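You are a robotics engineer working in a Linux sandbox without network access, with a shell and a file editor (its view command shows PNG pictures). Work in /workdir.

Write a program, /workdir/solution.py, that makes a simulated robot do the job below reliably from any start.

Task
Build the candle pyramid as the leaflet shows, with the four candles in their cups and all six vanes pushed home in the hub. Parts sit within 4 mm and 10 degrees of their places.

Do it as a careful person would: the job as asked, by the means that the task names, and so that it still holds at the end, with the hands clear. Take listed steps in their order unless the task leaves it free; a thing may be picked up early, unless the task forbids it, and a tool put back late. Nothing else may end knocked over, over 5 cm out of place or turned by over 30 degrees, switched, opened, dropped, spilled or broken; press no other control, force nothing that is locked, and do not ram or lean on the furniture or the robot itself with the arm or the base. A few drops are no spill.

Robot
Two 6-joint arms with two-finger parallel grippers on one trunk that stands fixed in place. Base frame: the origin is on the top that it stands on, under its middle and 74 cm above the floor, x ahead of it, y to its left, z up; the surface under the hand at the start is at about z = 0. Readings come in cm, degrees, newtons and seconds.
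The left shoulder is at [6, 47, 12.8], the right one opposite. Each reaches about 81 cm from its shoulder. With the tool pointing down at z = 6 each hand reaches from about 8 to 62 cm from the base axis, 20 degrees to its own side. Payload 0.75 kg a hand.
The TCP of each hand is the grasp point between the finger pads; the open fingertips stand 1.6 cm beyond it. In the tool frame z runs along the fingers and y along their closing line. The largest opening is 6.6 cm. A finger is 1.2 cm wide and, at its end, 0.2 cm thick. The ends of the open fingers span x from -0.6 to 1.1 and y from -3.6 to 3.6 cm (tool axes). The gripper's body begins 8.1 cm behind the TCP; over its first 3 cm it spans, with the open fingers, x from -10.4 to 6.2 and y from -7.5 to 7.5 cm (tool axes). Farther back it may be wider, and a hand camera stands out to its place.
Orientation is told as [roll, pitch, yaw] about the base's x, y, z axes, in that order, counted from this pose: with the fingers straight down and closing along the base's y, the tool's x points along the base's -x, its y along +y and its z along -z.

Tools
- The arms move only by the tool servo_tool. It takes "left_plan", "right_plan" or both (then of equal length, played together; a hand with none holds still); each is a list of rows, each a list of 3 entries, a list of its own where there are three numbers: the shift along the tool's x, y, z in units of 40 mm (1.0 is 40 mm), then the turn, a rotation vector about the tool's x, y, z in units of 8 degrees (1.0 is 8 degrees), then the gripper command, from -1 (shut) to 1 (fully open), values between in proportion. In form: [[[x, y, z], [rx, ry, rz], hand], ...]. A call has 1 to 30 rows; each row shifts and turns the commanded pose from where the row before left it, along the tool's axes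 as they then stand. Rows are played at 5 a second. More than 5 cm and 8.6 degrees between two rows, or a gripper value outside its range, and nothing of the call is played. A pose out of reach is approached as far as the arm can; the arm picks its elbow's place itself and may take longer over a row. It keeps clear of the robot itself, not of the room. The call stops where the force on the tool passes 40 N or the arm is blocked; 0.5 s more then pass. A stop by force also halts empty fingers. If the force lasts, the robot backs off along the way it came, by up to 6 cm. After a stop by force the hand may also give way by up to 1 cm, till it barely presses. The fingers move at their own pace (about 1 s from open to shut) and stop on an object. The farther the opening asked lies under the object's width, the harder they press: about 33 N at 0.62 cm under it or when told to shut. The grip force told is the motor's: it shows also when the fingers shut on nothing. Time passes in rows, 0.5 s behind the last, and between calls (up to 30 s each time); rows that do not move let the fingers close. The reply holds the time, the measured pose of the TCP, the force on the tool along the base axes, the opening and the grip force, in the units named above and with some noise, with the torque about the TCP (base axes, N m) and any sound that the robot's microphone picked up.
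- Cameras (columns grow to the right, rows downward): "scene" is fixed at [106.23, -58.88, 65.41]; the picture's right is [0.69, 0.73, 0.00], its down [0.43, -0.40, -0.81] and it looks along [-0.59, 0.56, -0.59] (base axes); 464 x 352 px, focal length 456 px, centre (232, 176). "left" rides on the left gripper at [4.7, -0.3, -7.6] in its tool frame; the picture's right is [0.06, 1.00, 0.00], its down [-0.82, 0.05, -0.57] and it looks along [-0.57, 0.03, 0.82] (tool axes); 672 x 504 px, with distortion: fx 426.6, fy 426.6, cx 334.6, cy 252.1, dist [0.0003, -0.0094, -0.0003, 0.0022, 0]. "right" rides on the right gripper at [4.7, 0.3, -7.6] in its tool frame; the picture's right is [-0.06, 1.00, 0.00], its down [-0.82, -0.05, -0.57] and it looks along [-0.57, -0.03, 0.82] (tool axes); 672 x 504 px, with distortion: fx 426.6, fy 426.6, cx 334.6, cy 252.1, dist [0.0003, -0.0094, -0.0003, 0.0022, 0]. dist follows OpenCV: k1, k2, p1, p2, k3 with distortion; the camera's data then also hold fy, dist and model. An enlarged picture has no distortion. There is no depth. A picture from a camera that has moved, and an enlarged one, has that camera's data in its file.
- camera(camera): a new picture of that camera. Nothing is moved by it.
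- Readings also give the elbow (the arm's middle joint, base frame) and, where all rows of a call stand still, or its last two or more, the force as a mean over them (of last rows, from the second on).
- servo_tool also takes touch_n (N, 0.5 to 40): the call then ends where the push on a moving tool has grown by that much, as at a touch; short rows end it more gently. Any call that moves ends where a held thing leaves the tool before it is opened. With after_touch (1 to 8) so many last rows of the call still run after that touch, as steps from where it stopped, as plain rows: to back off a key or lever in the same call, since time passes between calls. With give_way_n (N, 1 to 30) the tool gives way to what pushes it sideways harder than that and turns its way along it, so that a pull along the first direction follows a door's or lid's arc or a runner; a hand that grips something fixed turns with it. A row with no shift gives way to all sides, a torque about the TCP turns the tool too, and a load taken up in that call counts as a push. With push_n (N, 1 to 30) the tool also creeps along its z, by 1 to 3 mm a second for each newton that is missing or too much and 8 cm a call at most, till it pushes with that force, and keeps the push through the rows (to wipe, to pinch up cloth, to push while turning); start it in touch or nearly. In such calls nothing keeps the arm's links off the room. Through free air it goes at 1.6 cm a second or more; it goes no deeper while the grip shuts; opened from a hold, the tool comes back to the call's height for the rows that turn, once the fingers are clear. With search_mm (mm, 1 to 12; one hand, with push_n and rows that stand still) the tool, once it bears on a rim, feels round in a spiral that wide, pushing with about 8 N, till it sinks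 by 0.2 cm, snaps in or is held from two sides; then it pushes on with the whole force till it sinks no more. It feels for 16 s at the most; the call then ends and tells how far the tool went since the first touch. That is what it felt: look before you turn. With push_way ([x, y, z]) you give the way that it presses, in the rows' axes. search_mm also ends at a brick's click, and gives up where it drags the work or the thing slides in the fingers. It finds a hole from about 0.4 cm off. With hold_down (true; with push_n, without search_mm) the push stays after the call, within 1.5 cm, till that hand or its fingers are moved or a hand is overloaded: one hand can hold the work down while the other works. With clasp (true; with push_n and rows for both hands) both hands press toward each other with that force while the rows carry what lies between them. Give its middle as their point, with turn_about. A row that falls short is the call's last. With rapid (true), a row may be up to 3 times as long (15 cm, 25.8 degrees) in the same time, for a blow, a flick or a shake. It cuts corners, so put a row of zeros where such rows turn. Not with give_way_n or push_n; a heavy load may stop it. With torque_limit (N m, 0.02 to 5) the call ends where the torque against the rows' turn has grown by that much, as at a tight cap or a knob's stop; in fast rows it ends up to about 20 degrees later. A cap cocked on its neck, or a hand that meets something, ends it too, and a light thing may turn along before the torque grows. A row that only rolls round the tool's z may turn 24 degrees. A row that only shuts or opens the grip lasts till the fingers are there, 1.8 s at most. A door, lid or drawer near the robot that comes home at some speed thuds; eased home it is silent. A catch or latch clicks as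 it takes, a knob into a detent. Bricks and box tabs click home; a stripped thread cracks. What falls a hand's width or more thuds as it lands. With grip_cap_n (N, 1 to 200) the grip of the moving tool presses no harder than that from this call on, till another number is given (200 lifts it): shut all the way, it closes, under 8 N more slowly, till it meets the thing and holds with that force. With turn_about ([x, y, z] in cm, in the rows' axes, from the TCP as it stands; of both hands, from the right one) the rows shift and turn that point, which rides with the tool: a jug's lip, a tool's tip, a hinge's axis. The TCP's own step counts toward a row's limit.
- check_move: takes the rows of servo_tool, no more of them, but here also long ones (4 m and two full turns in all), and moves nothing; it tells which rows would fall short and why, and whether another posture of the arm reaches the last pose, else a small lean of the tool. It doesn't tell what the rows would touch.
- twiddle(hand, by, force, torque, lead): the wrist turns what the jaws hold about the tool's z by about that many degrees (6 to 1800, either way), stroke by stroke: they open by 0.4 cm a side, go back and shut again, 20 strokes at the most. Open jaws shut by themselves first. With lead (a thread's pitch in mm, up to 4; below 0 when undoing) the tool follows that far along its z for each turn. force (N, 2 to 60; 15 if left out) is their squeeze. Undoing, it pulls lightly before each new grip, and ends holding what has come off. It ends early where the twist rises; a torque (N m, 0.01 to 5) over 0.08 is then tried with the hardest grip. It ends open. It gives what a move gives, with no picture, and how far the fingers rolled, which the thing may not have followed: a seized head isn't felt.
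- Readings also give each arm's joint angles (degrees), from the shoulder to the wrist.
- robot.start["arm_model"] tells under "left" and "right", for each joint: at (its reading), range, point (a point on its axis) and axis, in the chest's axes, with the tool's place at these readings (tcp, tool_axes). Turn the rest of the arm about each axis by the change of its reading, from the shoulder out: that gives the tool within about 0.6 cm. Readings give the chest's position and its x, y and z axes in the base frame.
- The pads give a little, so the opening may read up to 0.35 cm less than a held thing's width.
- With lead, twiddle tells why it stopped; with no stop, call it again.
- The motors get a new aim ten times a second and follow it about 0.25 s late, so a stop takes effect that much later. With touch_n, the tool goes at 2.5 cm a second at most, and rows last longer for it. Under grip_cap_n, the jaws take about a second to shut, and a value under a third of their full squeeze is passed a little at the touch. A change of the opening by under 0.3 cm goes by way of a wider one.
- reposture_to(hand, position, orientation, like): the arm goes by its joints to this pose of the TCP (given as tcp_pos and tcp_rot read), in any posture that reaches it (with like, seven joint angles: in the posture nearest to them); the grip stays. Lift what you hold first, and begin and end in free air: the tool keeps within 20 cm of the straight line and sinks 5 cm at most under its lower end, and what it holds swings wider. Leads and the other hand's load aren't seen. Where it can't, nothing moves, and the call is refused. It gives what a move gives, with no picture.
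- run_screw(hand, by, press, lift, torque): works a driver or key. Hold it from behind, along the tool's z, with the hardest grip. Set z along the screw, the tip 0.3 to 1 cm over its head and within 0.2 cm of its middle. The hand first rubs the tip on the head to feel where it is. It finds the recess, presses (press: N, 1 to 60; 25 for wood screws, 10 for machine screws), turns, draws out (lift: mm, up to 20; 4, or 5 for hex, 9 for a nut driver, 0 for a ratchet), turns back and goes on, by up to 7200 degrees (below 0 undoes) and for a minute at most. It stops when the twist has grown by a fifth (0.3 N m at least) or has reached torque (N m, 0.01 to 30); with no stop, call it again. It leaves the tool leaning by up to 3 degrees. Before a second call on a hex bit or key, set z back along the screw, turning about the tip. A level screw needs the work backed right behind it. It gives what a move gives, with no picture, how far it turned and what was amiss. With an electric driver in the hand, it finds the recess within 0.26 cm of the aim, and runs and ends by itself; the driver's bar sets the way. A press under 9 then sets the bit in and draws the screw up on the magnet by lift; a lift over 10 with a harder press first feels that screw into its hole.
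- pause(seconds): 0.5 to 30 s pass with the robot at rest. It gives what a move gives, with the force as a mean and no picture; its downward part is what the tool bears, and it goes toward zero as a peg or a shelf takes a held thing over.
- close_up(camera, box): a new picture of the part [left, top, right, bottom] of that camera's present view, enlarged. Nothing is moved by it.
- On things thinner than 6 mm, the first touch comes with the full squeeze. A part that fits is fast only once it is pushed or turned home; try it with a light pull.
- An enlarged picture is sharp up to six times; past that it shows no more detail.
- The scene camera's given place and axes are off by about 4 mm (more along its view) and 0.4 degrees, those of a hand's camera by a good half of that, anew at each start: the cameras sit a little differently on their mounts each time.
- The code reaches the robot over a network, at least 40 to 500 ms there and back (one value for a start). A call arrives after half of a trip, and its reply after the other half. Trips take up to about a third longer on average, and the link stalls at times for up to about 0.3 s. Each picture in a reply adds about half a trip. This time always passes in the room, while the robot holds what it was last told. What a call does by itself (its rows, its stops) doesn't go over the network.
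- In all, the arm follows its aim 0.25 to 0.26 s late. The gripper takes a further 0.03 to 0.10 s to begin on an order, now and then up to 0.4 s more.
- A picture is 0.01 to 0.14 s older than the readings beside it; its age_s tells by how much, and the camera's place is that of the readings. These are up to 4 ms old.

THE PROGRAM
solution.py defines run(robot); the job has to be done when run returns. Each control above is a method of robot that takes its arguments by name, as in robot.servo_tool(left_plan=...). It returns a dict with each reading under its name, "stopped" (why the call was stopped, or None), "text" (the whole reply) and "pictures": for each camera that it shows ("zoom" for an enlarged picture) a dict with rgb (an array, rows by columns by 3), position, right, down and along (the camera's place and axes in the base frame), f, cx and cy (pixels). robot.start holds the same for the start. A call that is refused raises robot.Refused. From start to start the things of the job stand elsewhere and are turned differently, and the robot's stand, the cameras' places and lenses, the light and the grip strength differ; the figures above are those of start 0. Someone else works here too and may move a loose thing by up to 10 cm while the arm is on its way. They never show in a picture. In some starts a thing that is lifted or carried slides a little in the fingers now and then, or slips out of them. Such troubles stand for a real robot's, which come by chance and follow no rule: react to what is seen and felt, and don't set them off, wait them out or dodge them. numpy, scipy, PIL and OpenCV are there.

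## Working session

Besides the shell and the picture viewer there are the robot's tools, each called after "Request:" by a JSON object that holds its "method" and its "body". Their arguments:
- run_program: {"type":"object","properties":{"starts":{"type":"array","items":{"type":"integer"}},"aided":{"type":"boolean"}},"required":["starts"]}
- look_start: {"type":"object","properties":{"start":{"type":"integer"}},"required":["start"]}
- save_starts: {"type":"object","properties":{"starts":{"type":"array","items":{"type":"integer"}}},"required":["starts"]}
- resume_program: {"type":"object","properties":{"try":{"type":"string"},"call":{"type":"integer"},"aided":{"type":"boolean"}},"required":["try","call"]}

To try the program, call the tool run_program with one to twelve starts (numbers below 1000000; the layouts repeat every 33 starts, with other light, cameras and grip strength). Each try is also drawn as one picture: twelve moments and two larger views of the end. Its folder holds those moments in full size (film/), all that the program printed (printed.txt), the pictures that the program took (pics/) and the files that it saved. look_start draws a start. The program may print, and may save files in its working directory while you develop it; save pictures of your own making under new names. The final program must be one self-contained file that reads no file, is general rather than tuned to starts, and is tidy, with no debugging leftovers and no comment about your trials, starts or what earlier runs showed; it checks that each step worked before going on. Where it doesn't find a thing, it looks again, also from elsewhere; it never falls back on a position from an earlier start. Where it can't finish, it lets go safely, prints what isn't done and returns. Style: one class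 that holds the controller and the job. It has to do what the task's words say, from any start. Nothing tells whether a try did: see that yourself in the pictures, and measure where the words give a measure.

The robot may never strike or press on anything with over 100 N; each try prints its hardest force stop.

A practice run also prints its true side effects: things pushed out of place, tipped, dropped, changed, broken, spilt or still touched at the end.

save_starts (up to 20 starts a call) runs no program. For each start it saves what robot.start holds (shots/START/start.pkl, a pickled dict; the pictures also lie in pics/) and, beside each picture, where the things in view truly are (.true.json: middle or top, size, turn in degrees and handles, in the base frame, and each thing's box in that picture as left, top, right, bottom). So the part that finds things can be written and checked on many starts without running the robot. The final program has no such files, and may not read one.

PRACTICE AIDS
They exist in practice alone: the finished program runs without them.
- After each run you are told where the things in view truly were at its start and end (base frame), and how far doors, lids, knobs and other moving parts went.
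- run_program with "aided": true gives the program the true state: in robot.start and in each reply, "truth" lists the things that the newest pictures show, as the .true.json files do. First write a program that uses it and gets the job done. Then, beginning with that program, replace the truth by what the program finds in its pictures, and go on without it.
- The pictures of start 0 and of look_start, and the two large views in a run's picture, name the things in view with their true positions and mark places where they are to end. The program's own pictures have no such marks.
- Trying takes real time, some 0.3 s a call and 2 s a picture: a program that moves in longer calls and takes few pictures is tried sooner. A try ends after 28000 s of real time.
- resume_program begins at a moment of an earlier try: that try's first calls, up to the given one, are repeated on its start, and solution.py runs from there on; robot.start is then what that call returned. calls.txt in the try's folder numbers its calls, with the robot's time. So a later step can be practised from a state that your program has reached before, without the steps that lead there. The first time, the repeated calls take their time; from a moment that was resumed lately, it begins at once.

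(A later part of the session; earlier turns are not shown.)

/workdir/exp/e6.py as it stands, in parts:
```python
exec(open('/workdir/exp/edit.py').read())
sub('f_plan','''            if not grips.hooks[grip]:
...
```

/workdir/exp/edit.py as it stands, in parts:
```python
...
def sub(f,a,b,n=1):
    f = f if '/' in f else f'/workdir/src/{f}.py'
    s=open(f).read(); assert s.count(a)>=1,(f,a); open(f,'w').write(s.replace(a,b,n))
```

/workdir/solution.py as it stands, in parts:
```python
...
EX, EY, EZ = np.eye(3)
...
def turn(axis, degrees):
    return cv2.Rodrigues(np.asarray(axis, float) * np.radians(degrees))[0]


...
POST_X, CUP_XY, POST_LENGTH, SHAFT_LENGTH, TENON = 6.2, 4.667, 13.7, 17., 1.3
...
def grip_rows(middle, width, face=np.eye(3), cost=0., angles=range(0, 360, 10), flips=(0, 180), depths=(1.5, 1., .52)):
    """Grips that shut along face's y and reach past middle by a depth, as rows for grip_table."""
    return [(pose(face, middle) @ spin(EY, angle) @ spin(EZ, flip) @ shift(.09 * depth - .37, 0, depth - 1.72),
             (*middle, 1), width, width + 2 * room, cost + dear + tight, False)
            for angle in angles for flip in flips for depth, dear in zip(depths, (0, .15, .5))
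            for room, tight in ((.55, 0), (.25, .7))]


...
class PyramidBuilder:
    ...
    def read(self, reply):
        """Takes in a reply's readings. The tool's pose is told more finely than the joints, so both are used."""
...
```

```bash
cd /workdir && sed -n 640,660p solution.py; grep -n "def try_flat" -A32 src/e_look.py; grep -n "try_flat" src/*.py; cat exp/t62.py | head -60; grep -n "\[-3:\]" exp/dev.py
```

```text
    return grip_table([rows(slope) for slope in range(35, 101, 5)],
                      [rows(slope) for slope in range(105, 141, 5)] + [rows(slope, 90) for slope in range(40, 141, 10)])


FINE = range(0, 360, 5)
FOOT.grips = grip_table([grip_rows((POST_X, 0, 2.7), 2.2, turn(EZ, angle), 0, range(180, 240, 5), (180,), (.5, .2))
                         for angle in range(0, 360, 10)])
TURNTABLE.grips = grip_table(round_grips(3.4, 1.78))
POST.grips = grip_table([grip_rows((0, 0, POST_LENGTH - 2.2), 1.58, angles=FINE)],
                        [grip_rows((0, 0, POST_LENGTH - 2.2), 1.75, turn(EZ, roll), 6, depths=(.52, .2)) for roll in (-12, 12)])
YOKE.grips = yoke_grips()
SHAFT.grips = grip_table([grip_rows((0, 0, SHAFT_LENGTH - 1.1), .8, cost=cost, angles=FINE, depths=depths)
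                          for cost, depths in ((0, (1.5, 1., .52)), (2, (.25, .05, -.12)))])
CANDLE.grips = grip_table([grip_rows((0, 0, z), 1.38, cost=cost, angles=range(180, 280, 5), depths=depths)
                           for z, cost, depths in ((4.4, 0, (1.5, .8)), (5.1, .3, (1.5, .8)), (4.4, 3, (.3, .1)))],
                          [grip_rows((0, 0, 3), 1.38, cost=3, angles=range(240, 330, 10), flips=(180,), depths=(.3, .1))])
HUB.grips = grip_table(round_grips(5.15, 1.55) + round_grips(1.2, 2.08, .3))
VANE.grips = vane_grips()

# The turns that bring a part onto itself, which spare the tables above their copies.
TURNTABLE.alike = HUB.alike = np.eye(4)[None]
124:    def try_flat(self, view, camera, body, least):
125-        """Takes a part that seems tilted to lie flat if that fits well enough, as its outline is much the same."""
126-        tilted, middle = body.local, body.model.middle
127-        body.local = shift(*carry(tilted, middle)) @ spin(EZ, heading(tilted[:3, 0])) @ shift(*-middle)
128-        result = self.try_fit(view, camera, body, slack=self.slack(body) / 4)
129-        LOG('flat?', least, result and (round(result.score, 2), round(norm(result.z), 1)))
130-        if result and result.score > least and norm(result.z) < 4:
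131-            return result
132-        body.local = tilted
133-
134-    def look(self, camera, bodies, points=None):
135-        """Takes a picture of some bodies, or of these points of them, and follows them in it."""
136-        if points is None:
137-            points = np.concatenate([carry(self.place(body), body.model.corners) for body in bodies])
138-        view = self.picture(camera, np.concatenate([points + way for way in (*np.eye(3), *-np.eye(3))]))
139-        return [self.track(view, camera, body) for body in bodies]
140-
141-    def overlaps(self, body, T):
142-        """Whether a part with this pose in the board's axes would be where a known one is."""
143-        dots = carry(self.place(self.board) @ T, body.model.dots[::4])
144-        return any((distances(boxes([(other.model, self.place(other))]), dots) < .7).mean() > .4
145-                   for other in self.parts if other.known and other is not body)
146-
147-    def ground_under(self, points):
148-        """The height of the table, the board or the foot under points that are given in the board's axes."""
149-        on_foot = self.foot.known & (norm(points[..., :2] - self.foot.local[:2, 3], axis=-1) < FOOT_RADIUS)
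150-        return np.where(on_foot, BOARD_TOP + FOOT_TOP, BOARD_TOP * (np.abs(points[..., :2]) < (16.5, 41)).all(-1))
151-
152-    def unexplained(self, view, camera, mark, region):
153-        """Lines of sight (board's axes) to patches in a mark's colour that no known thing accounts for."""
154-        board = self.relative(self.board, camera)
155-        corners = carry(board, region)
156-        distance = np.median(np.maximum(corners[:, 2], 10))
src/e_look.py:118:            best = self.try_flat(view, camera, body, max(best.score + .06, .8)) or best
src/e_look.py:124:    def try_flat(self, view, camera, body, least):
from replay import *
for D in sys.argv[1:]:
    D='/workdir/runs/'+D;ck=sorted(glob.glob(D+'/ck_*'))[0]
    names=[os.path.basename(f)[:-4] for f in sorted(glob.glob(D+'/pics/*.png')) if ('left' in f or 'right' in f) and 0<int(os.path.basename(f).split('_')[0])<30][:4]
    for n in names:
        b=load(ck);y=b.of_kind(YOKE)[0];arm,v=hand_view(b,D,n)
        b.track(v,arm.camera,b.foot);t0=angle_between(y.local[:3,2],EZ);r=b.try_fit(v,arm.camera,y)
        ok=b.track(v,arm.camera,y);print(D[-12:],n,ok,r and round(r.score,2),round(t0),'->',round(angle_between(y.local[:3,2],EZ)),flush=True)
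71:        r = super().try_fit(*a, **k); _S.fits = getattr(_S, 'fits', [])[-3:] + [r]
```

```bash
cd /workdir && sed -i '71s/\[-3:\]/[-6:]/' exp/dev.py && python3 - <<'E'
exec(open('/workdir/exp/edit.py').read())
import glob,os
old="""                        [grip_rows((0, 0, POST_LENGTH - 2.2), 1.75, turn(EZ, roll), 6, depths=(.52, .2)) for roll in (-12, 12)])"""
new="""                        [grip_rows((0, 0, POST_LENGTH - 2.2), 1.75, turn(EZ, roll), 6, depths=(.52, .2))
                         for roll in (-12, 12)])"""
for f in glob.glob('src/*.py'):
    if old in open(f).read():
        sub(os.path.basename(f)[:-3],old,new); print(f)
E
./final.sh; cp solution.py solution_v11_final.py; sed -n 95,124p src/e_look.py; cat exp/replay.py | head -30; ls runs | grep -E "start(294|232|298|261|199)$"
```

```text
src/a_parts.py
unused globals ['run']
unused methods Record []
unused methods Trouble []
unused methods PyramidBuilder []
unused fields []
2667 lines; long: []

    def stir(self, body, share):
        """Allows for a share of a part's slack since it was last seen. One that stands in a seat stays down in it."""
        self.loosen(body, share * self.slack(body))
        if body.seat and body.kind is not VANE:
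            miss = carry(self.home(body.seat), body.model.middle) - self.middle(body)
            self.assume(self.spot_rates(body, self.foot, self.middle(body))[2], miss[2], .08)

    def track(self, view, camera, body):
        """Follows a body in a view, with more and more slack if it fits badly where it should be.

        True: seen; False: not there; None: this view cannot tell."""
        best = self.try_fit(view, camera, body)
        if best is None or best.length < 2.5 or (best.share < .3 and best.sway > 8):
            return None
        for scale in (.15, 1, 6) if body.kind and best.share > .25 and best.length > 5 else ():
            if best.score < .82 or norm(best.z) > 4:
                result = self.try_fit(view, camera, body, slack=scale * self.slack(body))
                gained = result and result.score - best.score + .03 * max(norm(best.z) - 3, 0)
                if result and result.length > .75 * best.length and result.score > .7 and gained > .07:
                    on_board = self.relative(camera, self.board) @ result.pose
                    best = best if body.parent is self.board and self.overlaps(body, on_board) else result
        if body.kind is YOKE and body.parent is self.board and abs(body.local[2, 2]) < .95 and best.share > .5:
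            best = self.try_flat(view, camera, body, max(best.score + .06, .8)) or best
        if best.score < .64:
            return False if best.share > .3 else None
        self.take_fit(best)
        return True

    def try_flat(self, view, camera, body, least):
from ck import *
import json
def pic(path):
    d=json.load(open(path+'.json'));d['rgb']=cv2.imread(path+'.png')[...,::-1].copy();return d
class Rb:
    def __init__(s,D,first):
        s.D=D;s.names=[os.path.basename(f)[:-4] for f in sorted(glob.glob(D+'/pics/*.png')) if int(os.path.basename(f).split('_')[0])>=first]
    def camera(s,camera):
        n=s.names.pop(0);assert camera in n,n
        return {'pictures':{camera:pic(s.D+'/pics/'+n)}}
    def close_up(s,camera,box):
        n=s.names.pop(0);assert 'zoom' in n,n
        return {'pictures':{'zoom':pic(s.D+'/pics/'+n)}}
def hand_view(b,D,name):
    arm=b.left if 'left' in name else b.right;P=pic(D+'/pics/'+name);s=-arm.side
    nominal=pose(np.array([(.06*-s,1,0),(-.82,.05*-s,-.57),(-.57,.03*-s,.82)]).T,(4.7,.3*s,-7.6));u,_,w=np.linalg.svd(nominal[:3,:3]);nominal[:3,:3]=u@w
    b.set_joints(arm,joint_angles(arm.shoulder,picture_pose(P)@inverse(nominal)));b.loosen(arm.hand,spread(.2,.4))
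    b.robot=Rb(D,int(name.split('_')[0]));return arm,b.picture(arm.camera)
def scores(b,v,cam):
    return ' '.join(f'{p.name[:4]}{r.score:.2f}' for p in b.parts if p.known for r in [b.try_fit(v,cam,p)] if r and r.share>.3)
def errors(b,i):
    sys.path.insert(0,'/workdir');import tr;cwd=os.getcwd();os.chdir('/workdir');truth=tr.truth(i%33);os.chdir(cwd)
    out=[];d0=None
    for p in b.parts:
        if not p.known: out.append(p.name+' MISSING');continue
        c=b.middle(p);t=min([t for t in truth if NAME.get(t['name'])==p.name],key=lambda t:norm(c-t['centre']));d=c-t['centre']
        if d0 is None: d0=d*(1,1,0)
        if norm(d-d0)<5: out.append(f"{p.name[:2]}{norm((d-d0)[:2]):.1f}/{d[2]:.1f}".replace('0.','.')+(f"/t{angle_between(b.place(p)[:3,2],EZ):.0f}:{t['tilt']}" if p.name in('hub','yoke','turntable') else ''))
    return ' '.join(out)
def show(view,model,C,half=55,k=3):
039_start199
039_start261
040_start294
042_start232
042_start298
044_start298
```

```bash
cd /workdir/exp && (timeout 400 python3 t62.py 040_start294 042_start232 042_start298 039_start261 039_start199 > o2.txt 2>&1 &) ; cmp ../solution.py ../solution_v11_final.py && echo same
```

```text
same
```

Request:
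{"method": "run_program", "body": {"starts": [324,325,326,327,328,329,330,331,332,333,334,335]}}

```text
start 324: the program ran to its end; ended at 1059 s after 660 calls; force stops 0; side effects: none; picture: runs/045_start324/film.png
truly, at the start (base frame, cm): pyramid foot middle [48.7, -4.9, 2.9], turned -171.0 degrees; tree turntable middle [71.3, -28.7, 3.8], turned 94.0 degrees; turned post middle [59.0, -32.4, 2.2], turned 26.0 degrees; turned post middle [64.0, -32.3, 2.2], turned 26.0 degrees; pyramid yoke middle [62.5, -21.3, 2.0], turned -5.0 degrees; brass shaft middle [52.9, -28.1, 2.6], turned -179.0 degrees; small beeswax candle middle [46.1, -37.2, 4.3], turned 91.0 degrees; small beeswax candle middle [46.0, -32.4, 4.3], turned 91.0 degrees; small beeswax candle middle [45.9, -27.6, 4.3], turned 91.0 degrees; small beeswax candle middle [45.8, -22.8, 4.3], turned 91.0 degrees; vane hub middle [39.3, -31.3, 3.0], turned -5.0 degrees; pyramid vane middle [49.2, 12.4, 2.1], turned 91.0 degrees; pyramid vane middle [49.1, 18.6, 2.1], turned 91.0 degrees; pyramid vane middle [48.9, 24.8, 2.1], turned 91.0 degrees; pyramid vane middle [48.8, 31.0, 2.1], turned 91.0 degrees; pyramid vane middle [63.1, 18.9, 2.1], turned 91.0 degrees
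truly, at the end (base frame, cm): pyramid foot middle [48.7, -4.9, 2.9], turned -171.0 degrees; tree turntable middle [48.7, -4.8, 5.4], turned -170.0 degrees; turned post middle [54.8, -3.8, 10.0], turned 99.0 degrees; turned post middle [42.6, -5.8, 10.0], turned 98.0 degrees; pyramid yoke middle [48.8, -4.8, 16.1], turned 9.0 degrees; brass shaft middle [48.7, -4.8, 11.5], turned 16.0 degrees; small beeswax candle middle [52.6, 0.4, 5.9], turned 25.0 degrees; small beeswax candle middle [43.3, -1.0, 5.9], turned 8.0 degrees; small beeswax candle middle [44.8, -10.2, 5.9], turned 167.0 degrees; small beeswax candle middle [54.0, -8.7, 5.9], turned 139.0 degrees; vane hub middle [48.8, -4.7, 20.6], turned -128.0 degrees; pyramid vane middle [51.0, -10.4, 21.3], turned -159.0 degrees; pyramid vane middle [45.0, -9.4, 21.3], turned 142.0 degrees; pyramid vane middle [52.7, -0.1, 21.2], turned -39.0 degrees; pyramid vane middle [42.9, -3.9, 21.4], turned 84.0 degrees; pyramid vane middle [54.8, -5.7, 21.2], turned -99.0 degrees
The pyramid is built.

start 325: the program ran to its end; ended at 1459 s after 816 calls; force stops 0; side effects: none; picture: runs/045_start325/film.png
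truly, at the start (base frame, cm): pyramid foot middle [52.6, -6.4, 2.9], turned -110.0 degrees; tree turntable middle [72.7, -21.7, 3.8], turned 168.0 degrees; turned post middle [58.7, -32.1, 2.2], turned 57.0 degrees; turned post middle [63.7, -32.1, 2.2], turned 57.0 degrees; pyramid yoke middle [67.2, 12.2, 2.0], turned 177.0 degrees; brass shaft middle [52.7, -27.7, 2.6], turned -179.0 degrees; small beeswax candle middle [45.8, -36.7, 4.3], turned 91.0 degrees; small beeswax candle middle [45.7, -31.9, 4.3], turned 91.0 degrees; small beeswax candle middle [45.7, -27.1, 4.3], turned 91.0 degrees; small beeswax candle middle [45.6, -22.3, 4.3], turned 91.0 degrees; vane hub middle [38.1, -39.6, 3.0], turned 88.0 degrees; pyramid vane middle [49.5, 12.8, 2.1], turned 91.0 degrees; pyramid vane middle [49.4, 19.0, 2.1], turned 91.0 degrees; pyramid vane middle [49.3, 25.2, 2.1], turned 91.0 degrees; pyramid vane middle [49.3, 31.4, 2.1], turned 91.0 degrees; pyramid vane middle [63.4, 19.1, 2.1], turned 91.0 degrees
truly, at the end (base frame, cm): pyramid foot middle [52.0, -6.0, 2.9], turned -121.0 degrees; tree turntable middle [52.0, -6.0, 5.4], turned -120.0 degrees; turned post middle [48.8, -11.4, 10.0], turned 59.0 degrees; turned post middle [55.2, -0.7, 10.0], turned 60.0 degrees; pyramid yoke middle [52.0, -6.0, 16.1], turned 59.0 degrees; brass shaft middle [52.0, -6.0, 11.5], turned 27.0 degrees; small beeswax candle middle [58.4, -4.4, 5.9], turned 85.0 degrees; small beeswax candle middle [45.6, -7.6, 5.9], turned 63.0 degrees; small beeswax candle middle [53.6, -12.5, 5.9], turned -89.0 degrees; small beeswax candle middle [50.4, 0.4, 5.9], turned 36.0 degrees; vane hub middle [52.2, -6.0, 20.6], turned 159.0 degrees; pyramid vane middle [51.4,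 0.0, 21.3], turned 9.0 degrees; pyramid vane middle [57.0, -2.3, 21.2], turned -52.0 degrees; pyramid vane middle [53.0, -11.9, 21.2], turned -172.0 degrees; pyramid vane middle [46.6, -3.8, 21.4], turned 72.0 degrees; pyramid vane middle [57.8, -8.3, 21.1], turned -112.0 degrees
The pyramid is built.

start 326: the program ran to its end; ended at 901 s after 732 calls; force stops 0; side effects: none; picture: runs/045_start326/film.png
truly, at the start (base frame, cm): pyramid foot middle [48.1, 5.9, 2.9], turned 89.0 degrees; tree turntable middle [61.7, -12.8, 3.8], turned -7.0 degrees; turned post middle [52.8, -25.6, 2.2], turned 43.0 degrees; turned post middle [57.8, -25.7, 2.2], turned 43.0 degrees; pyramid yoke middle [61.6, 5.8, 2.0], turned 89.0 degrees; brass shaft middle [46.9, -21.1, 2.6], turned 179.0 degrees; small beeswax candle middle [39.8, -30.0, 4.3], turned 89.0 degrees; small beeswax candle middle [39.8, -25.2, 4.3], turned 89.0 degrees; small beeswax candle middle [39.9, -20.4, 4.3], turned 89.0 degrees; small beeswax candle middle [39.9, -15.6, 4.3], turned 89.0 degrees; vane hub middle [46.6, -38.3, 3.0], turned -120.0 degrees; pyramid vane middle [44.5, 19.5, 2.1], turned 89.0 degrees; pyramid vane middle [44.5, 25.7, 2.1], turned 89.0 degrees; pyramid vane middle [44.6, 31.9, 2.1], turned 89.0 degrees; pyramid vane middle [44.7, 38.1, 2.1], turned 89.0 degrees; pyramid vane middle [58.5, 25.5, 2.1], turned 89.0 degrees
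truly, at the end (base frame, cm): pyramid foot middle [48.2, 5.9, 2.9], turned 89.0 degrees; tree turntable middle [48.2, 5.9, 5.4], turned 89.0 degrees; turned post middle [48.3, 12.1, 10.0], turned 90.0 degrees; turned post middle [48.1, -0.3, 10.0], turned 90.0 degrees; pyramid yoke middle [48.2, 6.0, 16.1], turned 89.0 degrees; brass shaft middle [48.2, 5.9, 11.5], turned 90.0 degrees; small beeswax candle middle [43.5, 1.4, 5.9], turned -73.0 degrees; small beeswax candle middle [52.8, 1.2, 5.9], turned -118.0 degrees; small beeswax candle middle [43.6, 10.7, 5.9], turned -172.0 degrees; small beeswax candle middle [53.0, 10.5, 5.9], turned 65.0 degrees; vane hub middle [48.3, 6.0, 20.6], turned -15.0 degrees; pyramid vane middle [44.0, 1.8, 21.3], turned 136.0 degrees; pyramid vane middle [52.6, 10.2, 21.2], turned -45.0 degrees; pyramid vane middle [46.8, 11.8, 21.2], turned 15.0 degrees; pyramid vane middle [42.5, 7.6, 21.3], turned 75.0 degrees; pyramid vane middle [54.1, 4.3, 21.2], turned -105.0 degrees
The pyramid is built.

start 327: the program ran to its end; ended at 971 s after 734 calls; force stops 0; side effects: none; picture: runs/045_start327/film.png
truly, at the start (base frame, cm): pyramid foot middle [48.4, 5.1, 2.9], turned 90.0 degrees; tree turntable middle [62.4, -10.8, 3.8], turned -164.0 degrees; turned post middle [53.3, -26.4, 2.2], turned 39.0 degrees; turned post middle [58.3, -26.4, 2.2], turned 39.0 degrees; pyramid yoke middle [69.1, 7.6, 1.5], turned 95.0 degrees; brass shaft middle [47.4, -21.9, 2.6], turned 180.0 degrees; small beeswax candle middle [40.3, -30.9, 4.3], turned 90.0 degrees; small beeswax candle middle [40.3, -26.1, 4.3], turned 90.0 degrees; small beeswax candle middle [40.3, -21.3, 4.3], turned 90.0 degrees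; small beeswax candle middle [40.3, -16.5, 4.3], turned 90.0 degrees; vane hub middle [31.8, -30.4, 3.0], turned -101.0 degrees; pyramid vane middle [44.7, 18.6, 2.1], turned 90.0 degrees; pyramid vane middle [44.7, 24.8, 2.1], turned 90.0 degrees; pyramid vane middle [44.7, 31.0, 2.1], turned 90.0 degrees; pyramid vane middle [44.8, 37.2, 2.1], turned 90.0 degrees; pyramid vane middle [58.7, 24.8, 2.1], turned 90.0 degrees
truly, at the end (base frame, cm): pyramid foot middle [48.4, 5.1, 2.9], turned 90.0 degrees; tree turntable middle [48.4, 5.1, 5.4], turned -90.0 degrees; turned post middle [48.5, 11.3, 10.0], turned 90.0 degrees; turned post middle [48.4, -1.1, 10.0], turned 90.0 degrees; pyramid yoke middle [48.5, 5.1, 16.1], turned -90.0 degrees; brass shaft middle [48.5, 5.1, 11.5], turned 2.0 degrees; small beeswax candle middle [43.7, 0.5, 5.9], turned -59.0 degrees; small beeswax candle middle [53.1, 0.5, 5.9], turned -111.0 degrees; small beeswax candle middle [43.8, 9.8, 5.9], turned -169.0 degrees; small beeswax candle middle [53.1, 9.7, 5.9], turned 70.0 degrees; vane hub middle [48.6, 5.3, 20.6], turned -20.0 degrees; pyramid vane middle [43.0, 7.4, 21.3], turned 70.0 degrees; pyramid vane middle [53.3, 9.0, 21.2], turned -51.0 degrees; pyramid vane middle [47.7, 11.2, 21.2], turned 9.0 degrees; pyramid vane middle [43.9, 1.5, 21.4], turned 131.0 degrees; pyramid vane middle [54.2, 3.1, 21.2], turned -111.0 degrees
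The pyramid is built.

start 328: the program ran to its end; ended at 1000 s after 759 calls; force stops 0; side effects: none; picture: runs/045_start328/film.png
truly, at the start (base frame, cm): pyramid foot middle [47.7, 3.1, 2.9], turned 91.0 degrees; tree turntable middle [60.2, -12.3, 3.8], turned 32.0 degrees; turned post middle [53.1, -28.4, 2.2], turned 39.0 degrees; turned post middle [58.1, -28.3, 2.2], turned 39.0 degrees; pyramid yoke middle [61.2, 3.2, 2.0], turned 91.0 degrees; brass shaft middle [47.1, -23.9, 2.6], turned -179.0 degrees; small beeswax candle middle [40.2, -33.0, 4.3], turned 91.0 degrees; small beeswax candle middle [40.1, -28.2, 4.3], turned 91.0 degrees; small beeswax candle middle [40.1, -23.4, 4.3], turned 91.0 degrees; small beeswax candle middle [40.0, -18.6, 4.3], turned 91.0 degrees; vane hub middle [37.4, -41.2, 3.0], turned -134.0 degrees; pyramid vane middle [43.8, 16.5, 2.1], turned 91.0 degrees; pyramid vane middle [43.7, 22.7, 2.1], turned 91.0 degrees; pyramid vane middle [43.6, 28.9, 2.1], turned 91.0 degrees; pyramid vane middle [43.6, 35.1, 2.1], turned 91.0 degrees; pyramid vane middle [57.7, 22.9, 2.1], turned 91.0 degrees
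truly, at the end (base frame, cm): pyramid foot middle [47.8, 3.1, 2.9], turned 91.0 degrees; tree turntable middle [47.8, 3.1, 5.4], turned 90.0 degrees; turned post middle [47.7, 9.3, 10.0], turned 90.0 degrees; turned post middle [47.9, -3.1, 10.0], turned 0.0 degrees; pyramid yoke middle [47.9, 3.1, 16.1], turned 91.0 degrees; brass shaft middle [47.8, 3.1, 11.5], turned -14.0 degrees; small beeswax candle middle [43.2, -1.6, 5.9], turned -143.0 degrees; small beeswax candle middle [52.3, 7.8, 5.9], turned 79.0 degrees; small beeswax candle middle [52.5, -1.5, 5.9], turned -110.0 degrees; small beeswax candle middle [43.1, 7.7, 5.9], turned -171.0 degrees; vane hub middle [47.9, 3.2, 20.6], turned -33.0 degrees; pyramid vane middle [52.9, -0.2, 21.2], turned -124.0 degrees; pyramid vane middle [53.3, 5.9, 21.2], turned -64.0 degrees; pyramid vane middle [48.3, 9.2, 21.2], turned -4.0 degrees; pyramid vane middle [42.5, 0.6, 21.3], turned 117.0 degrees; pyramid vane middle [47.5, -2.8, 21.3], turned 177.0 degrees
The pyramid is built.

start 329: the program ran to its end; ended at 908 s after 668 calls; force stops 0; side effects: none; picture: runs/045_start329/film.png
truly, at the start (base frame, cm): pyramid foot middle [49.3, 3.8, 2.9], turned 91.0 degrees; tree turntable middle [68.2, -13.1, 3.8], turned 79.0 degrees; turned post middle [54.6, -27.6, 2.2], turned 37.0 degrees; turned post middle [59.6, -27.6, 2.2], turned 37.0 degrees; pyramid yoke middle [66.3, 4.9, 2.0], turned 87.0 degrees; brass shaft middle [48.6, -23.2, 2.6], turned -179.0 degrees; small beeswax candle middle [41.6, -32.2, 4.3], turned 91.0 degrees; small beeswax candle middle [41.6, -27.4, 4.3], turned 91.0 degrees; small beeswax candle middle [41.5, -22.6, 4.3], turned 91.0 degrees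; small beeswax candle middle [41.5, -17.8, 4.3], turned 91.0 degrees; vane hub middle [41.9, -10.7, 4.4], turned 91.0 degrees; pyramid vane middle [45.3, 17.3, 2.1], turned 91.0 degrees; pyramid vane middle [45.3, 23.5, 2.1], turned 91.0 degrees; pyramid vane middle [45.2, 29.7, 2.1], turned 91.0 degrees; pyramid vane middle [45.2, 35.9, 2.1], turned 91.0 degrees; pyramid vane middle [59.3, 23.6, 2.1], turned 91.0 degrees
truly, at the end (base frame, cm): pyramid foot middle [49.3, 3.8, 2.9], turned 90.0 degrees; tree turntable middle [49.3, 3.9, 5.4], turned 90.0 degrees; turned post middle [49.3, -2.3, 10.0], turned 91.0 degrees; turned post middle [49.2, 10.1, 10.0], turned 91.0 degrees; pyramid yoke middle [49.3, 3.9, 16.1], turned 90.0 degrees; brass shaft middle [49.3, 3.9, 11.5], turned 53.0 degrees; small beeswax candle middle [53.9, 8.5, 5.9], turned 107.0 degrees; small beeswax candle middle [54.0, -0.7, 5.9], turned 53.0 degrees; small beeswax candle middle [44.7, -0.8, 5.9], turned 64.0 degrees; small beeswax candle middle [44.6, 8.5, 5.9], turned 173.0 degrees; vane hub middle [49.3, 4.0, 20.6], turned 159.0 degrees; pyramid vane middle [54.9, 1.7, 21.2], turned -112.0 degrees; pyramid vane middle [50.1, -2.0, 21.3], turned -171.0 degrees; pyramid vane middle [54.1, 7.7, 21.2], turned -52.0 degrees; pyramid vane middle [44.6, 0.3, 21.4], turned 131.0 degrees; pyramid vane middle [48.5, 10.0, 21.2], turned 8.0 degrees
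The pyramid is built.

start 330: the program ran to its end; ended at 1170 s after 726 calls; force stops 0; side effects: none; picture: runs/045_start330/film.png
truly, at the start (base frame, cm): pyramid foot middle [48.0, -2.0, 2.9], turned 90.0 degrees; tree turntable middle [62.0, -19.8, 3.8], turned 80.0 degrees; turned post middle [53.2, -33.5, 2.2], turned 29.0 degrees; turned post middle [58.2, -33.4, 2.2], turned 29.0 degrees; pyramid yoke middle [64.5, 5.7, 2.0], turned 121.0 degrees; brass shaft middle [47.2, -29.0, 2.6], turned -180.0 degrees; small beeswax candle middle [40.3, -38.1, 4.3], turned 90.0 degrees; small beeswax candle middle [40.2, -33.3, 4.3], turned 90.0 degrees; small beeswax candle middle [40.2, -28.5, 4.3], turned 90.0 degrees; small beeswax candle middle [40.2, -23.7, 4.3], turned 90.0 degrees; vane hub middle [40.6, -16.6, 4.4], turned 90.0 degrees; pyramid vane middle [44.1, 11.5, 2.1], turned 90.0 degrees; pyramid vane middle [44.1, 17.7, 2.1], turned 90.0 degrees; pyramid vane middle [44.0, 23.9, 2.1], turned 90.0 degrees; pyramid vane middle [44.0, 30.1, 2.1], turned 90.0 degrees; pyramid vane middle [58.1, 17.8, 2.1], turned 90.0 degrees
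truly, at the end (base frame, cm): pyramid foot middle [48.0, -2.0, 2.9], turned 90.0 degrees; tree turntable middle [48.0, -2.0, 5.4], turned 90.0 degrees; turned post middle [48.1, -8.2, 10.0], turned 90.0 degrees; turned post middle [48.0, 4.2, 10.0], turned 90.0 degrees; pyramid yoke middle [48.0, -1.9, 16.1], turned 90.0 degrees; brass shaft middle [48.0, -1.9, 11.5], turned 18.0 degrees; small beeswax candle middle [52.6, 2.7, 5.9], turned -115.0 degrees; small beeswax candle middle [43.4, -6.7, 5.9], turned -133.0 degrees; small beeswax candle middle [52.7, -6.6, 5.9], turned -101.0 degrees; small beeswax candle middle [43.3, 2.6, 5.9], turned -42.0 degrees; vane hub middle [48.0, -1.8, 20.6], turned -33.0 degrees; pyramid vane middle [47.6, -7.8, 21.3], turned 177.0 degrees; pyramid vane middle [53.4, 0.9, 21.2], turned -64.0 degrees; pyramid vane middle [48.4, 4.2, 21.1], turned -4.0 degrees; pyramid vane middle [42.6, -4.4, 21.3], turned 117.0 degrees; pyramid vane middle [53.0, -5.2, 21.3], turned -123.0 degrees
The pyramid is built.

start 331: the program ran to its end; ended at 1176 s after 796 calls; force stops 0; side effects: none; picture: runs/045_start331/film.png
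truly, at the start (base frame, cm): pyramid foot middle [51.7, 5.3, 2.9], turned 6.0 degrees; tree turntable middle [59.1, -11.5, 3.8], turned 90.0 degrees; turned post middle [53.6, -27.0, 2.2], turned 78.0 degrees; turned post middle [58.6, -27.0, 2.2], turned 78.0 degrees; pyramid yoke middle [70.5, -15.4, 1.2], turned -88.0 degrees; brass shaft middle [47.6, -22.5, 2.6], turned 180.0 degrees; small beeswax candle middle [40.6, -31.4, 4.3], turned 90.0 degrees; small beeswax candle middle [40.6, -26.6, 4.3], turned 90.0 degrees; small beeswax candle middle [40.6, -21.8, 4.3], turned 90.0 degrees; small beeswax candle middle [40.6, -17.0, 4.3], turned 90.0 degrees; vane hub middle [31.7, -28.3, 3.0], turned -61.0 degrees; pyramid vane middle [45.0, 18.1, 2.1], turned 90.0 degrees; pyramid vane middle [45.0, 24.3, 2.1], turned 90.0 degrees; pyramid vane middle [45.0, 30.5, 2.1], turned 90.0 degrees; pyramid vane middle [45.0, 36.7, 2.1], turned 90.0 degrees; pyramid vane middle [59.0, 24.2, 2.1], turned 90.0 degrees
truly, at the end (base frame, cm): pyramid foot middle [51.7, 5.3, 2.9], turned 6.0 degrees; tree turntable middle [51.7, 5.3, 5.4], turned -175.0 degrees; turned post middle [45.6, 4.7, 10.0], turned 96.0 degrees; turned post middle [57.9, 6.0, 10.0], turned -85.0 degrees; pyramid yoke middle [51.7, 5.4, 16.1], turned -174.0 degrees; brass shaft middle [51.7, 5.4, 11.5], turned 57.0 degrees; small beeswax candle middle [46.7, 9.5, 5.9], turned 105.0 degrees; small beeswax candle middle [47.5, 0.2, 5.9], turned 12.0 degrees; small beeswax candle middle [56.8, 1.1, 5.9], turned -138.0 degrees; small beeswax candle middle [56.0, 10.4, 5.9], turned 66.0 degrees; vane hub middle [51.7, 5.5, 20.6], turned -10.0 degrees; pyramid vane middle [57.6, 4.3, 21.2], turned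 -101.0 degrees; pyramid vane middle [53.6, -0.2, 21.3], turned -160.0 degrees; pyramid vane middle [49.8, 11.2, 21.2], turned 19.0 degrees; pyramid vane middle [47.8, 0.9, 21.3], turned 142.0 degrees; pyramid vane middle [55.7, 10.0, 21.2], turned -41.0 degrees
The pyramid is built.

start 332: the program ran to its end; ended at 1077 s after 734 calls; force stops 0; side effects: none; picture: runs/045_start332/film.png
truly, at the start (base frame, cm): pyramid foot middle [50.5, 7.4, 2.9], turned 175.0 degrees; tree turntable middle [66.0, -12.1, 3.8], turned 108.0 degrees; turned post middle [59.0, -25.5, 2.2], turned 16.0 degrees; turned post middle [64.0, -25.4, 2.2], turned 16.0 degrees; pyramid yoke middle [67.3, 6.1, 2.0], turned 90.0 degrees; brass shaft middle [53.0, -21.0, 2.6], turned -180.0 degrees; small beeswax candle middle [46.0, -30.0, 4.3], turned 90.0 degrees; small beeswax candle middle [46.0, -25.2, 4.3], turned 90.0 degrees; small beeswax candle middle [46.0, -20.4, 4.3], turned 90.0 degrees; small beeswax candle middle [45.9, -15.6, 4.3], turned 90.0 degrees; vane hub middle [37.5, -29.3, 2.4], turned -81.0 degrees; pyramid vane middle [50.0, 19.5, 2.1], turned 90.0 degrees; pyramid vane middle [50.0, 25.7, 2.1], turned 90.0 degrees; pyramid vane middle [49.9, 31.9, 2.1], turned 90.0 degrees; pyramid vane middle [49.9, 38.1, 2.1], turned 90.0 degrees; pyramid vane middle [64.0, 25.8, 2.1], turned 90.0 degrees
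truly, at the end (base frame, cm): pyramid foot middle [50.5, 7.4, 2.9], turned 176.0 degrees; tree turntable middle [50.5, 7.4, 5.4], turned 175.0 degrees; turned post middle [56.7, 7.0, 10.0], turned 81.0 degrees; turned post middle [44.4, 7.9, 10.0], turned 86.0 degrees; pyramid yoke middle [50.6, 7.4, 16.1], turned 176.0 degrees; brass shaft middle [50.5, 7.4, 11.5], turned 50.0 degrees; small beeswax candle middle [45.5, 3.1, 5.9], turned 124.0 degrees; small beeswax candle middle [54.8, 2.4, 5.9], turned -142.0 degrees; small beeswax candle middle [55.5, 11.6, 5.9], turned 106.0 degrees; small beeswax candle middle [46.2, 12.4, 5.9], turned -35.0 degrees; vane hub middle [50.5, 7.5, 20.6], turned -66.0 degrees; pyramid vane middle [56.5, 6.7, 21.2], turned -96.0 degrees; pyramid vane middle [52.9, 1.9, 21.3], turned -156.0 degrees; pyramid vane middle [48.2, 13.0, 21.2], turned 23.0 degrees; pyramid vane middle [46.9, 2.7, 21.3], turned 144.0 degrees; pyramid vane middle [54.2, 12.3, 21.2], turned -37.0 degrees
The pyramid is built.

start 333: the program ran to its end; ended at 1030 s after 728 calls; force stops 0; side effects: none; picture: runs/045_start333/film.png
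truly, at the start (base frame, cm): pyramid foot middle [48.1, -6.3, 2.9], turned 10.0 degrees; tree turntable middle [64.9, -29.3, 3.8], turned -116.0 degrees; turned post middle [52.5, -36.8, 2.2], turned 75.0 degrees; turned post middle [57.5, -36.9, 2.2], turned 75.0 degrees; pyramid yoke middle [66.1, 0.4, 2.0], turned -118.0 degrees; brass shaft middle [46.6, -32.2, 2.6], turned 179.0 degrees; small beeswax candle middle [39.4, -41.2, 4.3], turned 89.0 degrees; small beeswax candle middle [39.5, -36.4, 4.3], turned 89.0 degrees; small beeswax candle middle [39.6, -31.6, 4.3], turned 89.0 degrees; small beeswax candle middle [39.6, -26.8, 4.3], turned 89.0 degrees; vane hub middle [33.0, -31.6, 3.0], turned 94.0 degrees; pyramid vane middle [44.3, 8.3, 2.1], turned 89.0 degrees; pyramid vane middle [44.4, 14.5, 2.1], turned 89.0 degrees; pyramid vane middle [44.4, 20.7, 2.1], turned 89.0 degrees; pyramid vane middle [44.5, 26.9, 2.1], turned 89.0 degrees; pyramid vane middle [58.4, 14.3, 2.1], turned 89.0 degrees
truly, at the end (base frame, cm): pyramid foot middle [48.1, -6.3, 2.9], turned 10.0 degrees; tree turntable middle [48.1, -6.3, 5.4], turned -168.0 degrees; turned post middle [42.0, -7.3, 10.0], turned 100.0 degrees; turned post middle [54.2, -5.2, 10.0], turned 99.0 degrees; pyramid yoke middle [48.2, -6.2, 16.1], turned -170.0 degrees; brass shaft middle [48.1, -6.2, 11.5], turned -19.0 degrees; small beeswax candle middle [52.0, -0.9, 5.9], turned -151.0 degrees; small beeswax candle middle [42.7, -2.5, 5.9], turned 162.0 degrees; small beeswax candle middle [44.3, -11.7, 5.9], turned -39.0 degrees; small beeswax candle middle [53.5, -10.0, 5.9], turned 161.0 degrees; vane hub middle [48.2, -6.1, 20.6], turned -80.0 degrees; pyramid vane middle [43.5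, -10.0, 21.3], turned 130.0 degrees; pyramid vane middle [53.8, -8.3, 21.2], turned -110.0 degrees; pyramid vane middle [47.2, -0.2, 21.2], turned 10.0 degrees; pyramid vane middle [42.5, -4.2, 21.4], turned 74.0 degrees; pyramid vane middle [49.2, -12.1, 21.3], turned -170.0 degrees
The pyramid is built.

start 334: the program ran to its end; ended at 1286 s after 702 calls; force stops 0; side effects: none; picture: runs/045_start334/film.png
truly, at the start (base frame, cm): pyramid foot middle [45.0, -0.4, 2.9], turned 106.0 degrees; tree turntable middle [66.3, -13.5, 3.8], turned 73.0 degrees; turned post middle [54.0, -26.5, 2.2], turned 28.0 degrees; turned post middle [59.0, -26.5, 2.2], turned 28.0 degrees; pyramid yoke middle [65.7, 9.4, 2.0], turned -126.0 degrees; brass shaft middle [48.0, -22.0, 2.6], turned 180.0 degrees; small beeswax candle middle [41.0, -31.0, 4.3], turned 90.0 degrees; small beeswax candle middle [41.0, -26.2, 4.3], turned 90.0 degrees; small beeswax candle middle [41.0, -21.4, 4.3], turned 90.0 degrees; small beeswax candle middle [41.0, -16.6, 4.3], turned 90.0 degrees; vane hub middle [33.3, -27.1, 3.0], turned 14.0 degrees; pyramid vane middle [45.2, 18.5, 2.1], turned 90.0 degrees; pyramid vane middle [45.2, 24.7, 2.1], turned 90.0 degrees; pyramid vane middle [45.2, 30.9, 2.1], turned 90.0 degrees; pyramid vane middle [45.2, 37.1, 2.1], turned 90.0 degrees; pyramid vane middle [59.2, 24.7, 2.1], turned 90.0 degrees
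truly, at the end (base frame, cm): pyramid foot middle [45.0, -0.4, 2.9], turned 106.0 degrees; tree turntable middle [45.0, -0.4, 5.4], turned 107.0 degrees; turned post middle [43.3, 5.6, 10.0], turned 106.0 degrees; turned post middle [46.8, -6.3, 10.0], turned 107.0 degrees; pyramid yoke middle [45.1, -0.4, 16.1], turned 106.0 degrees; brass shaft middle [45.0, -0.4, 11.5], turned 24.0 degrees; small beeswax candle middle [48.2, 5.4, 5.9], turned 10.0 degrees; small beeswax candle middle [41.9, -6.2, 5.9], turned 51.0 degrees; small beeswax candle middle [39.3, 2.8, 5.9], turned 60.0 degrees; small beeswax candle middle [50.8, -3.6, 5.9], turned -109.0 degrees; vane hub middle [45.1, -0.4, 20.6], turned 0.0 degrees; pyramid vane middle [48.0, -5.7, 21.2], turned -151.0 degrees; pyramid vane middle [51.1, -0.5, 21.2], turned -91.0 degrees; pyramid vane middle [42.2, 4.9, 21.3], turned 29.0 degrees; pyramid vane middle [39.1, -0.3, 21.3], turned 90.0 degrees; pyramid vane middle [41.9, -5.5, 21.3], turned 149.0 degrees
The pyramid is built.

start 335: the program ran to its end; ended at 1046 s after 711 calls; force stops 0; side effects: none; picture: runs/045_start335/film.png
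truly, at the start (base frame, cm): pyramid foot middle [49.0, 5.0, 2.9], turned 90.0 degrees; tree turntable middle [66.9, -13.7, 3.8], turned -178.0 degrees; turned post middle [54.0, -26.5, 2.2], turned 31.0 degrees; turned post middle [59.0, -26.5, 2.2], turned 31.0 degrees; pyramid yoke middle [69.6, 21.7, 1.5], turned 85.0 degrees; brass shaft middle [48.0, -22.0, 2.6], turned 180.0 degrees; small beeswax candle middle [41.0, -31.0, 4.3], turned 90.0 degrees; small beeswax candle middle [41.0, -26.2, 4.3], turned 90.0 degrees; small beeswax candle middle [41.0, -21.4, 4.3], turned 90.0 degrees; small beeswax candle middle [41.0, -16.6, 4.3], turned 90.0 degrees; vane hub middle [41.5, -9.5, 4.4], turned 90.0 degrees; pyramid vane middle [45.2, 18.5, 2.1], turned 90.0 degrees; pyramid vane middle [45.2, 24.7, 2.1], turned 90.0 degrees; pyramid vane middle [45.2, 30.9, 2.1], turned 90.0 degrees; pyramid vane middle [45.2, 37.1, 2.1], turned 90.0 degrees; pyramid vane middle [59.2, 24.7, 2.1], turned 90.0 degrees
truly, at the end (base frame, cm): pyramid foot middle [49.0, 5.0, 2.9], turned 90.0 degrees; tree turntable middle [49.0, 5.0, 5.4], turned -91.0 degrees; turned post middle [49.0, 11.2, 10.0], turned 88.0 degrees; turned post middle [49.0, -1.2, 10.0], turned 90.0 degrees; pyramid yoke middle [49.1, 4.9, 16.1], turned 90.0 degrees; brass shaft middle [49.1, 5.0, 11.5], turned 18.0 degrees; small beeswax candle middle [44.4, 0.4, 5.9], turned -70.0 degrees; small beeswax candle middle [53.7, 0.4, 5.9], turned -106.0 degrees; small beeswax candle middle [53.7, 9.7, 5.9], turned 92.0 degrees; small beeswax candle middle [44.3, 9.7, 5.9], turned -28.0 degrees; vane hub middle [49.2, 4.9, 20.6], turned -160.0 degrees; pyramid vane middle [43.5, 3.0, 21.3], turned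 110.0 degrees; pyramid vane middle [54.9, 6.9, 21.2], turned -71.0 degrees; pyramid vane middle [50.4, 10.8, 21.3], turned -10.0 degrees; pyramid vane middle [44.6, 8.7, 21.5], turned 54.0 degrees; pyramid vane middle [53.8, 1.0, 21.2], turned -129.0 degrees
The pyramid is built.
```

```bash
cd /workdir && python3 exp/ends.py 045; ls -la m.png; cat exp/ends.py; grep -E "^flat|^0[34]" exp/o2.txt | cut -c1-160 | head -50
```

```text
-rw-r--r-- 1 agent agent 2318811 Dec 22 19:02 m.png
import sys, glob, json, numpy as np, cv2
from PIL import Image
tiles=[]
for d in sorted(glob.glob(f'/workdir/runs/{sys.argv[1]}_start*')):
    if len(sys.argv)>2 and d.split('start')[-1] not in sys.argv[2:]: continue
    z=[f for f in sorted(glob.glob(d+'/pics/*_zoom.json'), key=lambda f:int(f.split('/')[-1].split('_')[0]))]
    js={f:json.load(open(f)) for f in z[:1]+z[-25:]}
    sc=[f for f in z[-25:] if np.allclose(js[f]['position'],js[z[0]]['position'],atol=.1)][-3:]
    f=min(sc[::-1],key=lambda f:round(js[f]['f']/300))
    im=np.array(Image.open(f[:-5]+'.png').convert('RGB'))
    s=400/im.shape[1]; im=cv2.resize(im,None,fx=s,fy=s,interpolation=cv2.INTER_AREA)
    t=np.zeros((304,400,3),np.uint8); t[:im.shape[0],:im.shape[1]]=im[:304,:400]
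    cv2.putText(t,d.split('start')[-1]+' '+f.split('/')[-1][:4]+'/'+z[-1].split('/')[-1][:3],(4,18),0,.6,(0,255,255),2); tiles.append(t)
c=4 if len(tiles)>6 else 3
while len(tiles)%c: tiles.append(tiles[0]*0)
Image.fromarray(np.vstack([np.hstack(tiles[i:i+c]) for i in range(0,len(tiles),c)])).save('/workdir/m.png')
flat? 0.8 (0.54, np.float64(3.4))
040_start294 017_left True 0.68 26 -> 26
flat? 0.8 (0.49, np.float64(1.7))
040_start294 020_left True 0.7 26 -> 26
flat? 0.949604471997993 (0.62, np.float64(1.8))
040_start294 021_right True 0.88 26 -> 26
flat? 0.9518885184878625 (0.55, np.float64(1.2))
040_start294 024_right True 0.89 26 -> 26
042_start232 018_left None 0.87 90 -> 90
flat? 1.0065863439961182 (0.75, np.float64(1.6))
042_start232 021_left True 0.95 90 -> 90
flat? 0.9273557977223152 (0.75, np.float64(1.5))
042_start232 022_right True 0.87 90 -> 90
flat? 0.9376762239044747 (0.61, np.float64(1.7))
042_start232 025_right True 0.88 90 -> 90
042_start298 020_left None 0.65 90 -> 90
flat? 0.9726337829038716 (0.69, np.float64(1.7))
042_start298 023_left True 0.91 90 -> 90
flat? 0.8893154894637343 (0.7, np.float64(1.7))
042_start298 024_right True 0.83 90 -> 90
flat? 0.8778328525767596 (0.6, np.float64(0.8))
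042_start298 028_right True 0.81 90 -> 90
flat? 0.9583761928028496 (0.67, np.float64(3.5))
039_start261 018_left True 0.9 28 -> 28
flat? 0.9090539136194091 (0.53, np.float64(0.9))
039_start261 021_left True 0.85 28 -> 29
flat? 0.9105917729343167 (0.55, np.float64(1.9))
039_start261 022_right True 0.78 28 -> 28
flat? 0.9425336054717643 (0.51, np.float64(1.0))
039_start261 025_right True 0.88 28 -> 28
039_start199 018_left None 0.89 90 -> 90
flat? 0.9663992040067875 (0.67, np.float64(1.2))
039_start199 021_left True 0.91 90 -> 90
flat? 0.9162137819537501 (0.73, np.float64(1.6))
039_start199 022_right True 0.86 90 -> 90
flat? 0.9590144179651778 (0.64, np.float64(1.9))
039_start199 025_right True 0.9 90 -> 90
```

View /workdir/m.png

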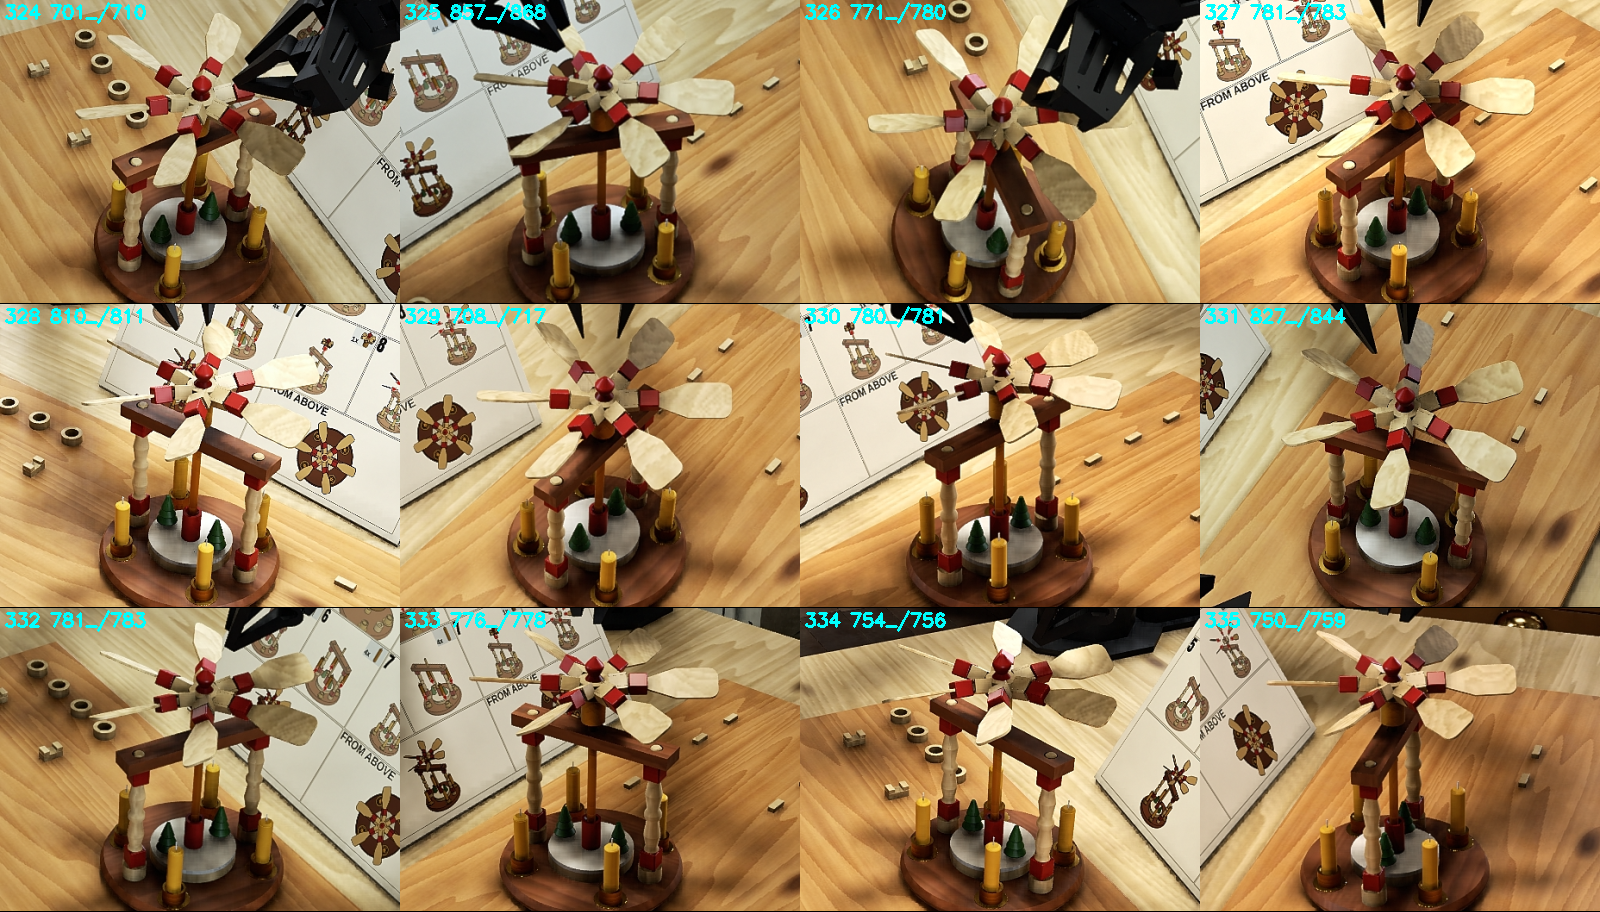

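```bash
cd /workdir && ls runs/045_start324 runs/045_start324/film; head -5 runs/045_start324/calls.txt | cut -c1-250; for d in runs/045_start*; do echo $d $(cat $d/printed.txt | tr '\n' ' ' | cut -c1-200); done; cat runs/045_start*/calls.txt | sed -E 's/[-0-9.]+//g' | cut -c1-100 | sort | uniq -c | sort -rn | head -20
```

```text
runs/045_start324:
calls.txt
film
film.png
pics
printed.txt
solution.py

runs/045_start324/film:
00_0s.png
01_44s.png
02_88s.png
03_116s.png
04_165s.png
05_242s.png
06_341s.png
07_485s.png
08_674s.png
09_787s.png
10_919s.png
11_1059s.png
1 0.9 s reposture_to
2 7.6 s servo_tool
3 8.6 s reposture_to
4 12.7 s servo_tool
5 12.9 s camera
runs/045_start324 The pyramid is built.
runs/045_start325 The pyramid is built.
runs/045_start326 The pyramid is built.
runs/045_start327 The pyramid is built.
runs/045_start328 The pyramid is built.
runs/045_start329 The pyramid is built.
runs/045_start330 The pyramid is built.
runs/045_start331 The pyramid is built.
runs/045_start332 The pyramid is built.
runs/045_start333 The pyramid is built.
runs/045_start334 The pyramid is built.
runs/045_start335 The pyramid is built.
   4580   s servo_tool
   2677   s close_up
   1481   s camera
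     28   s reposture_to
```

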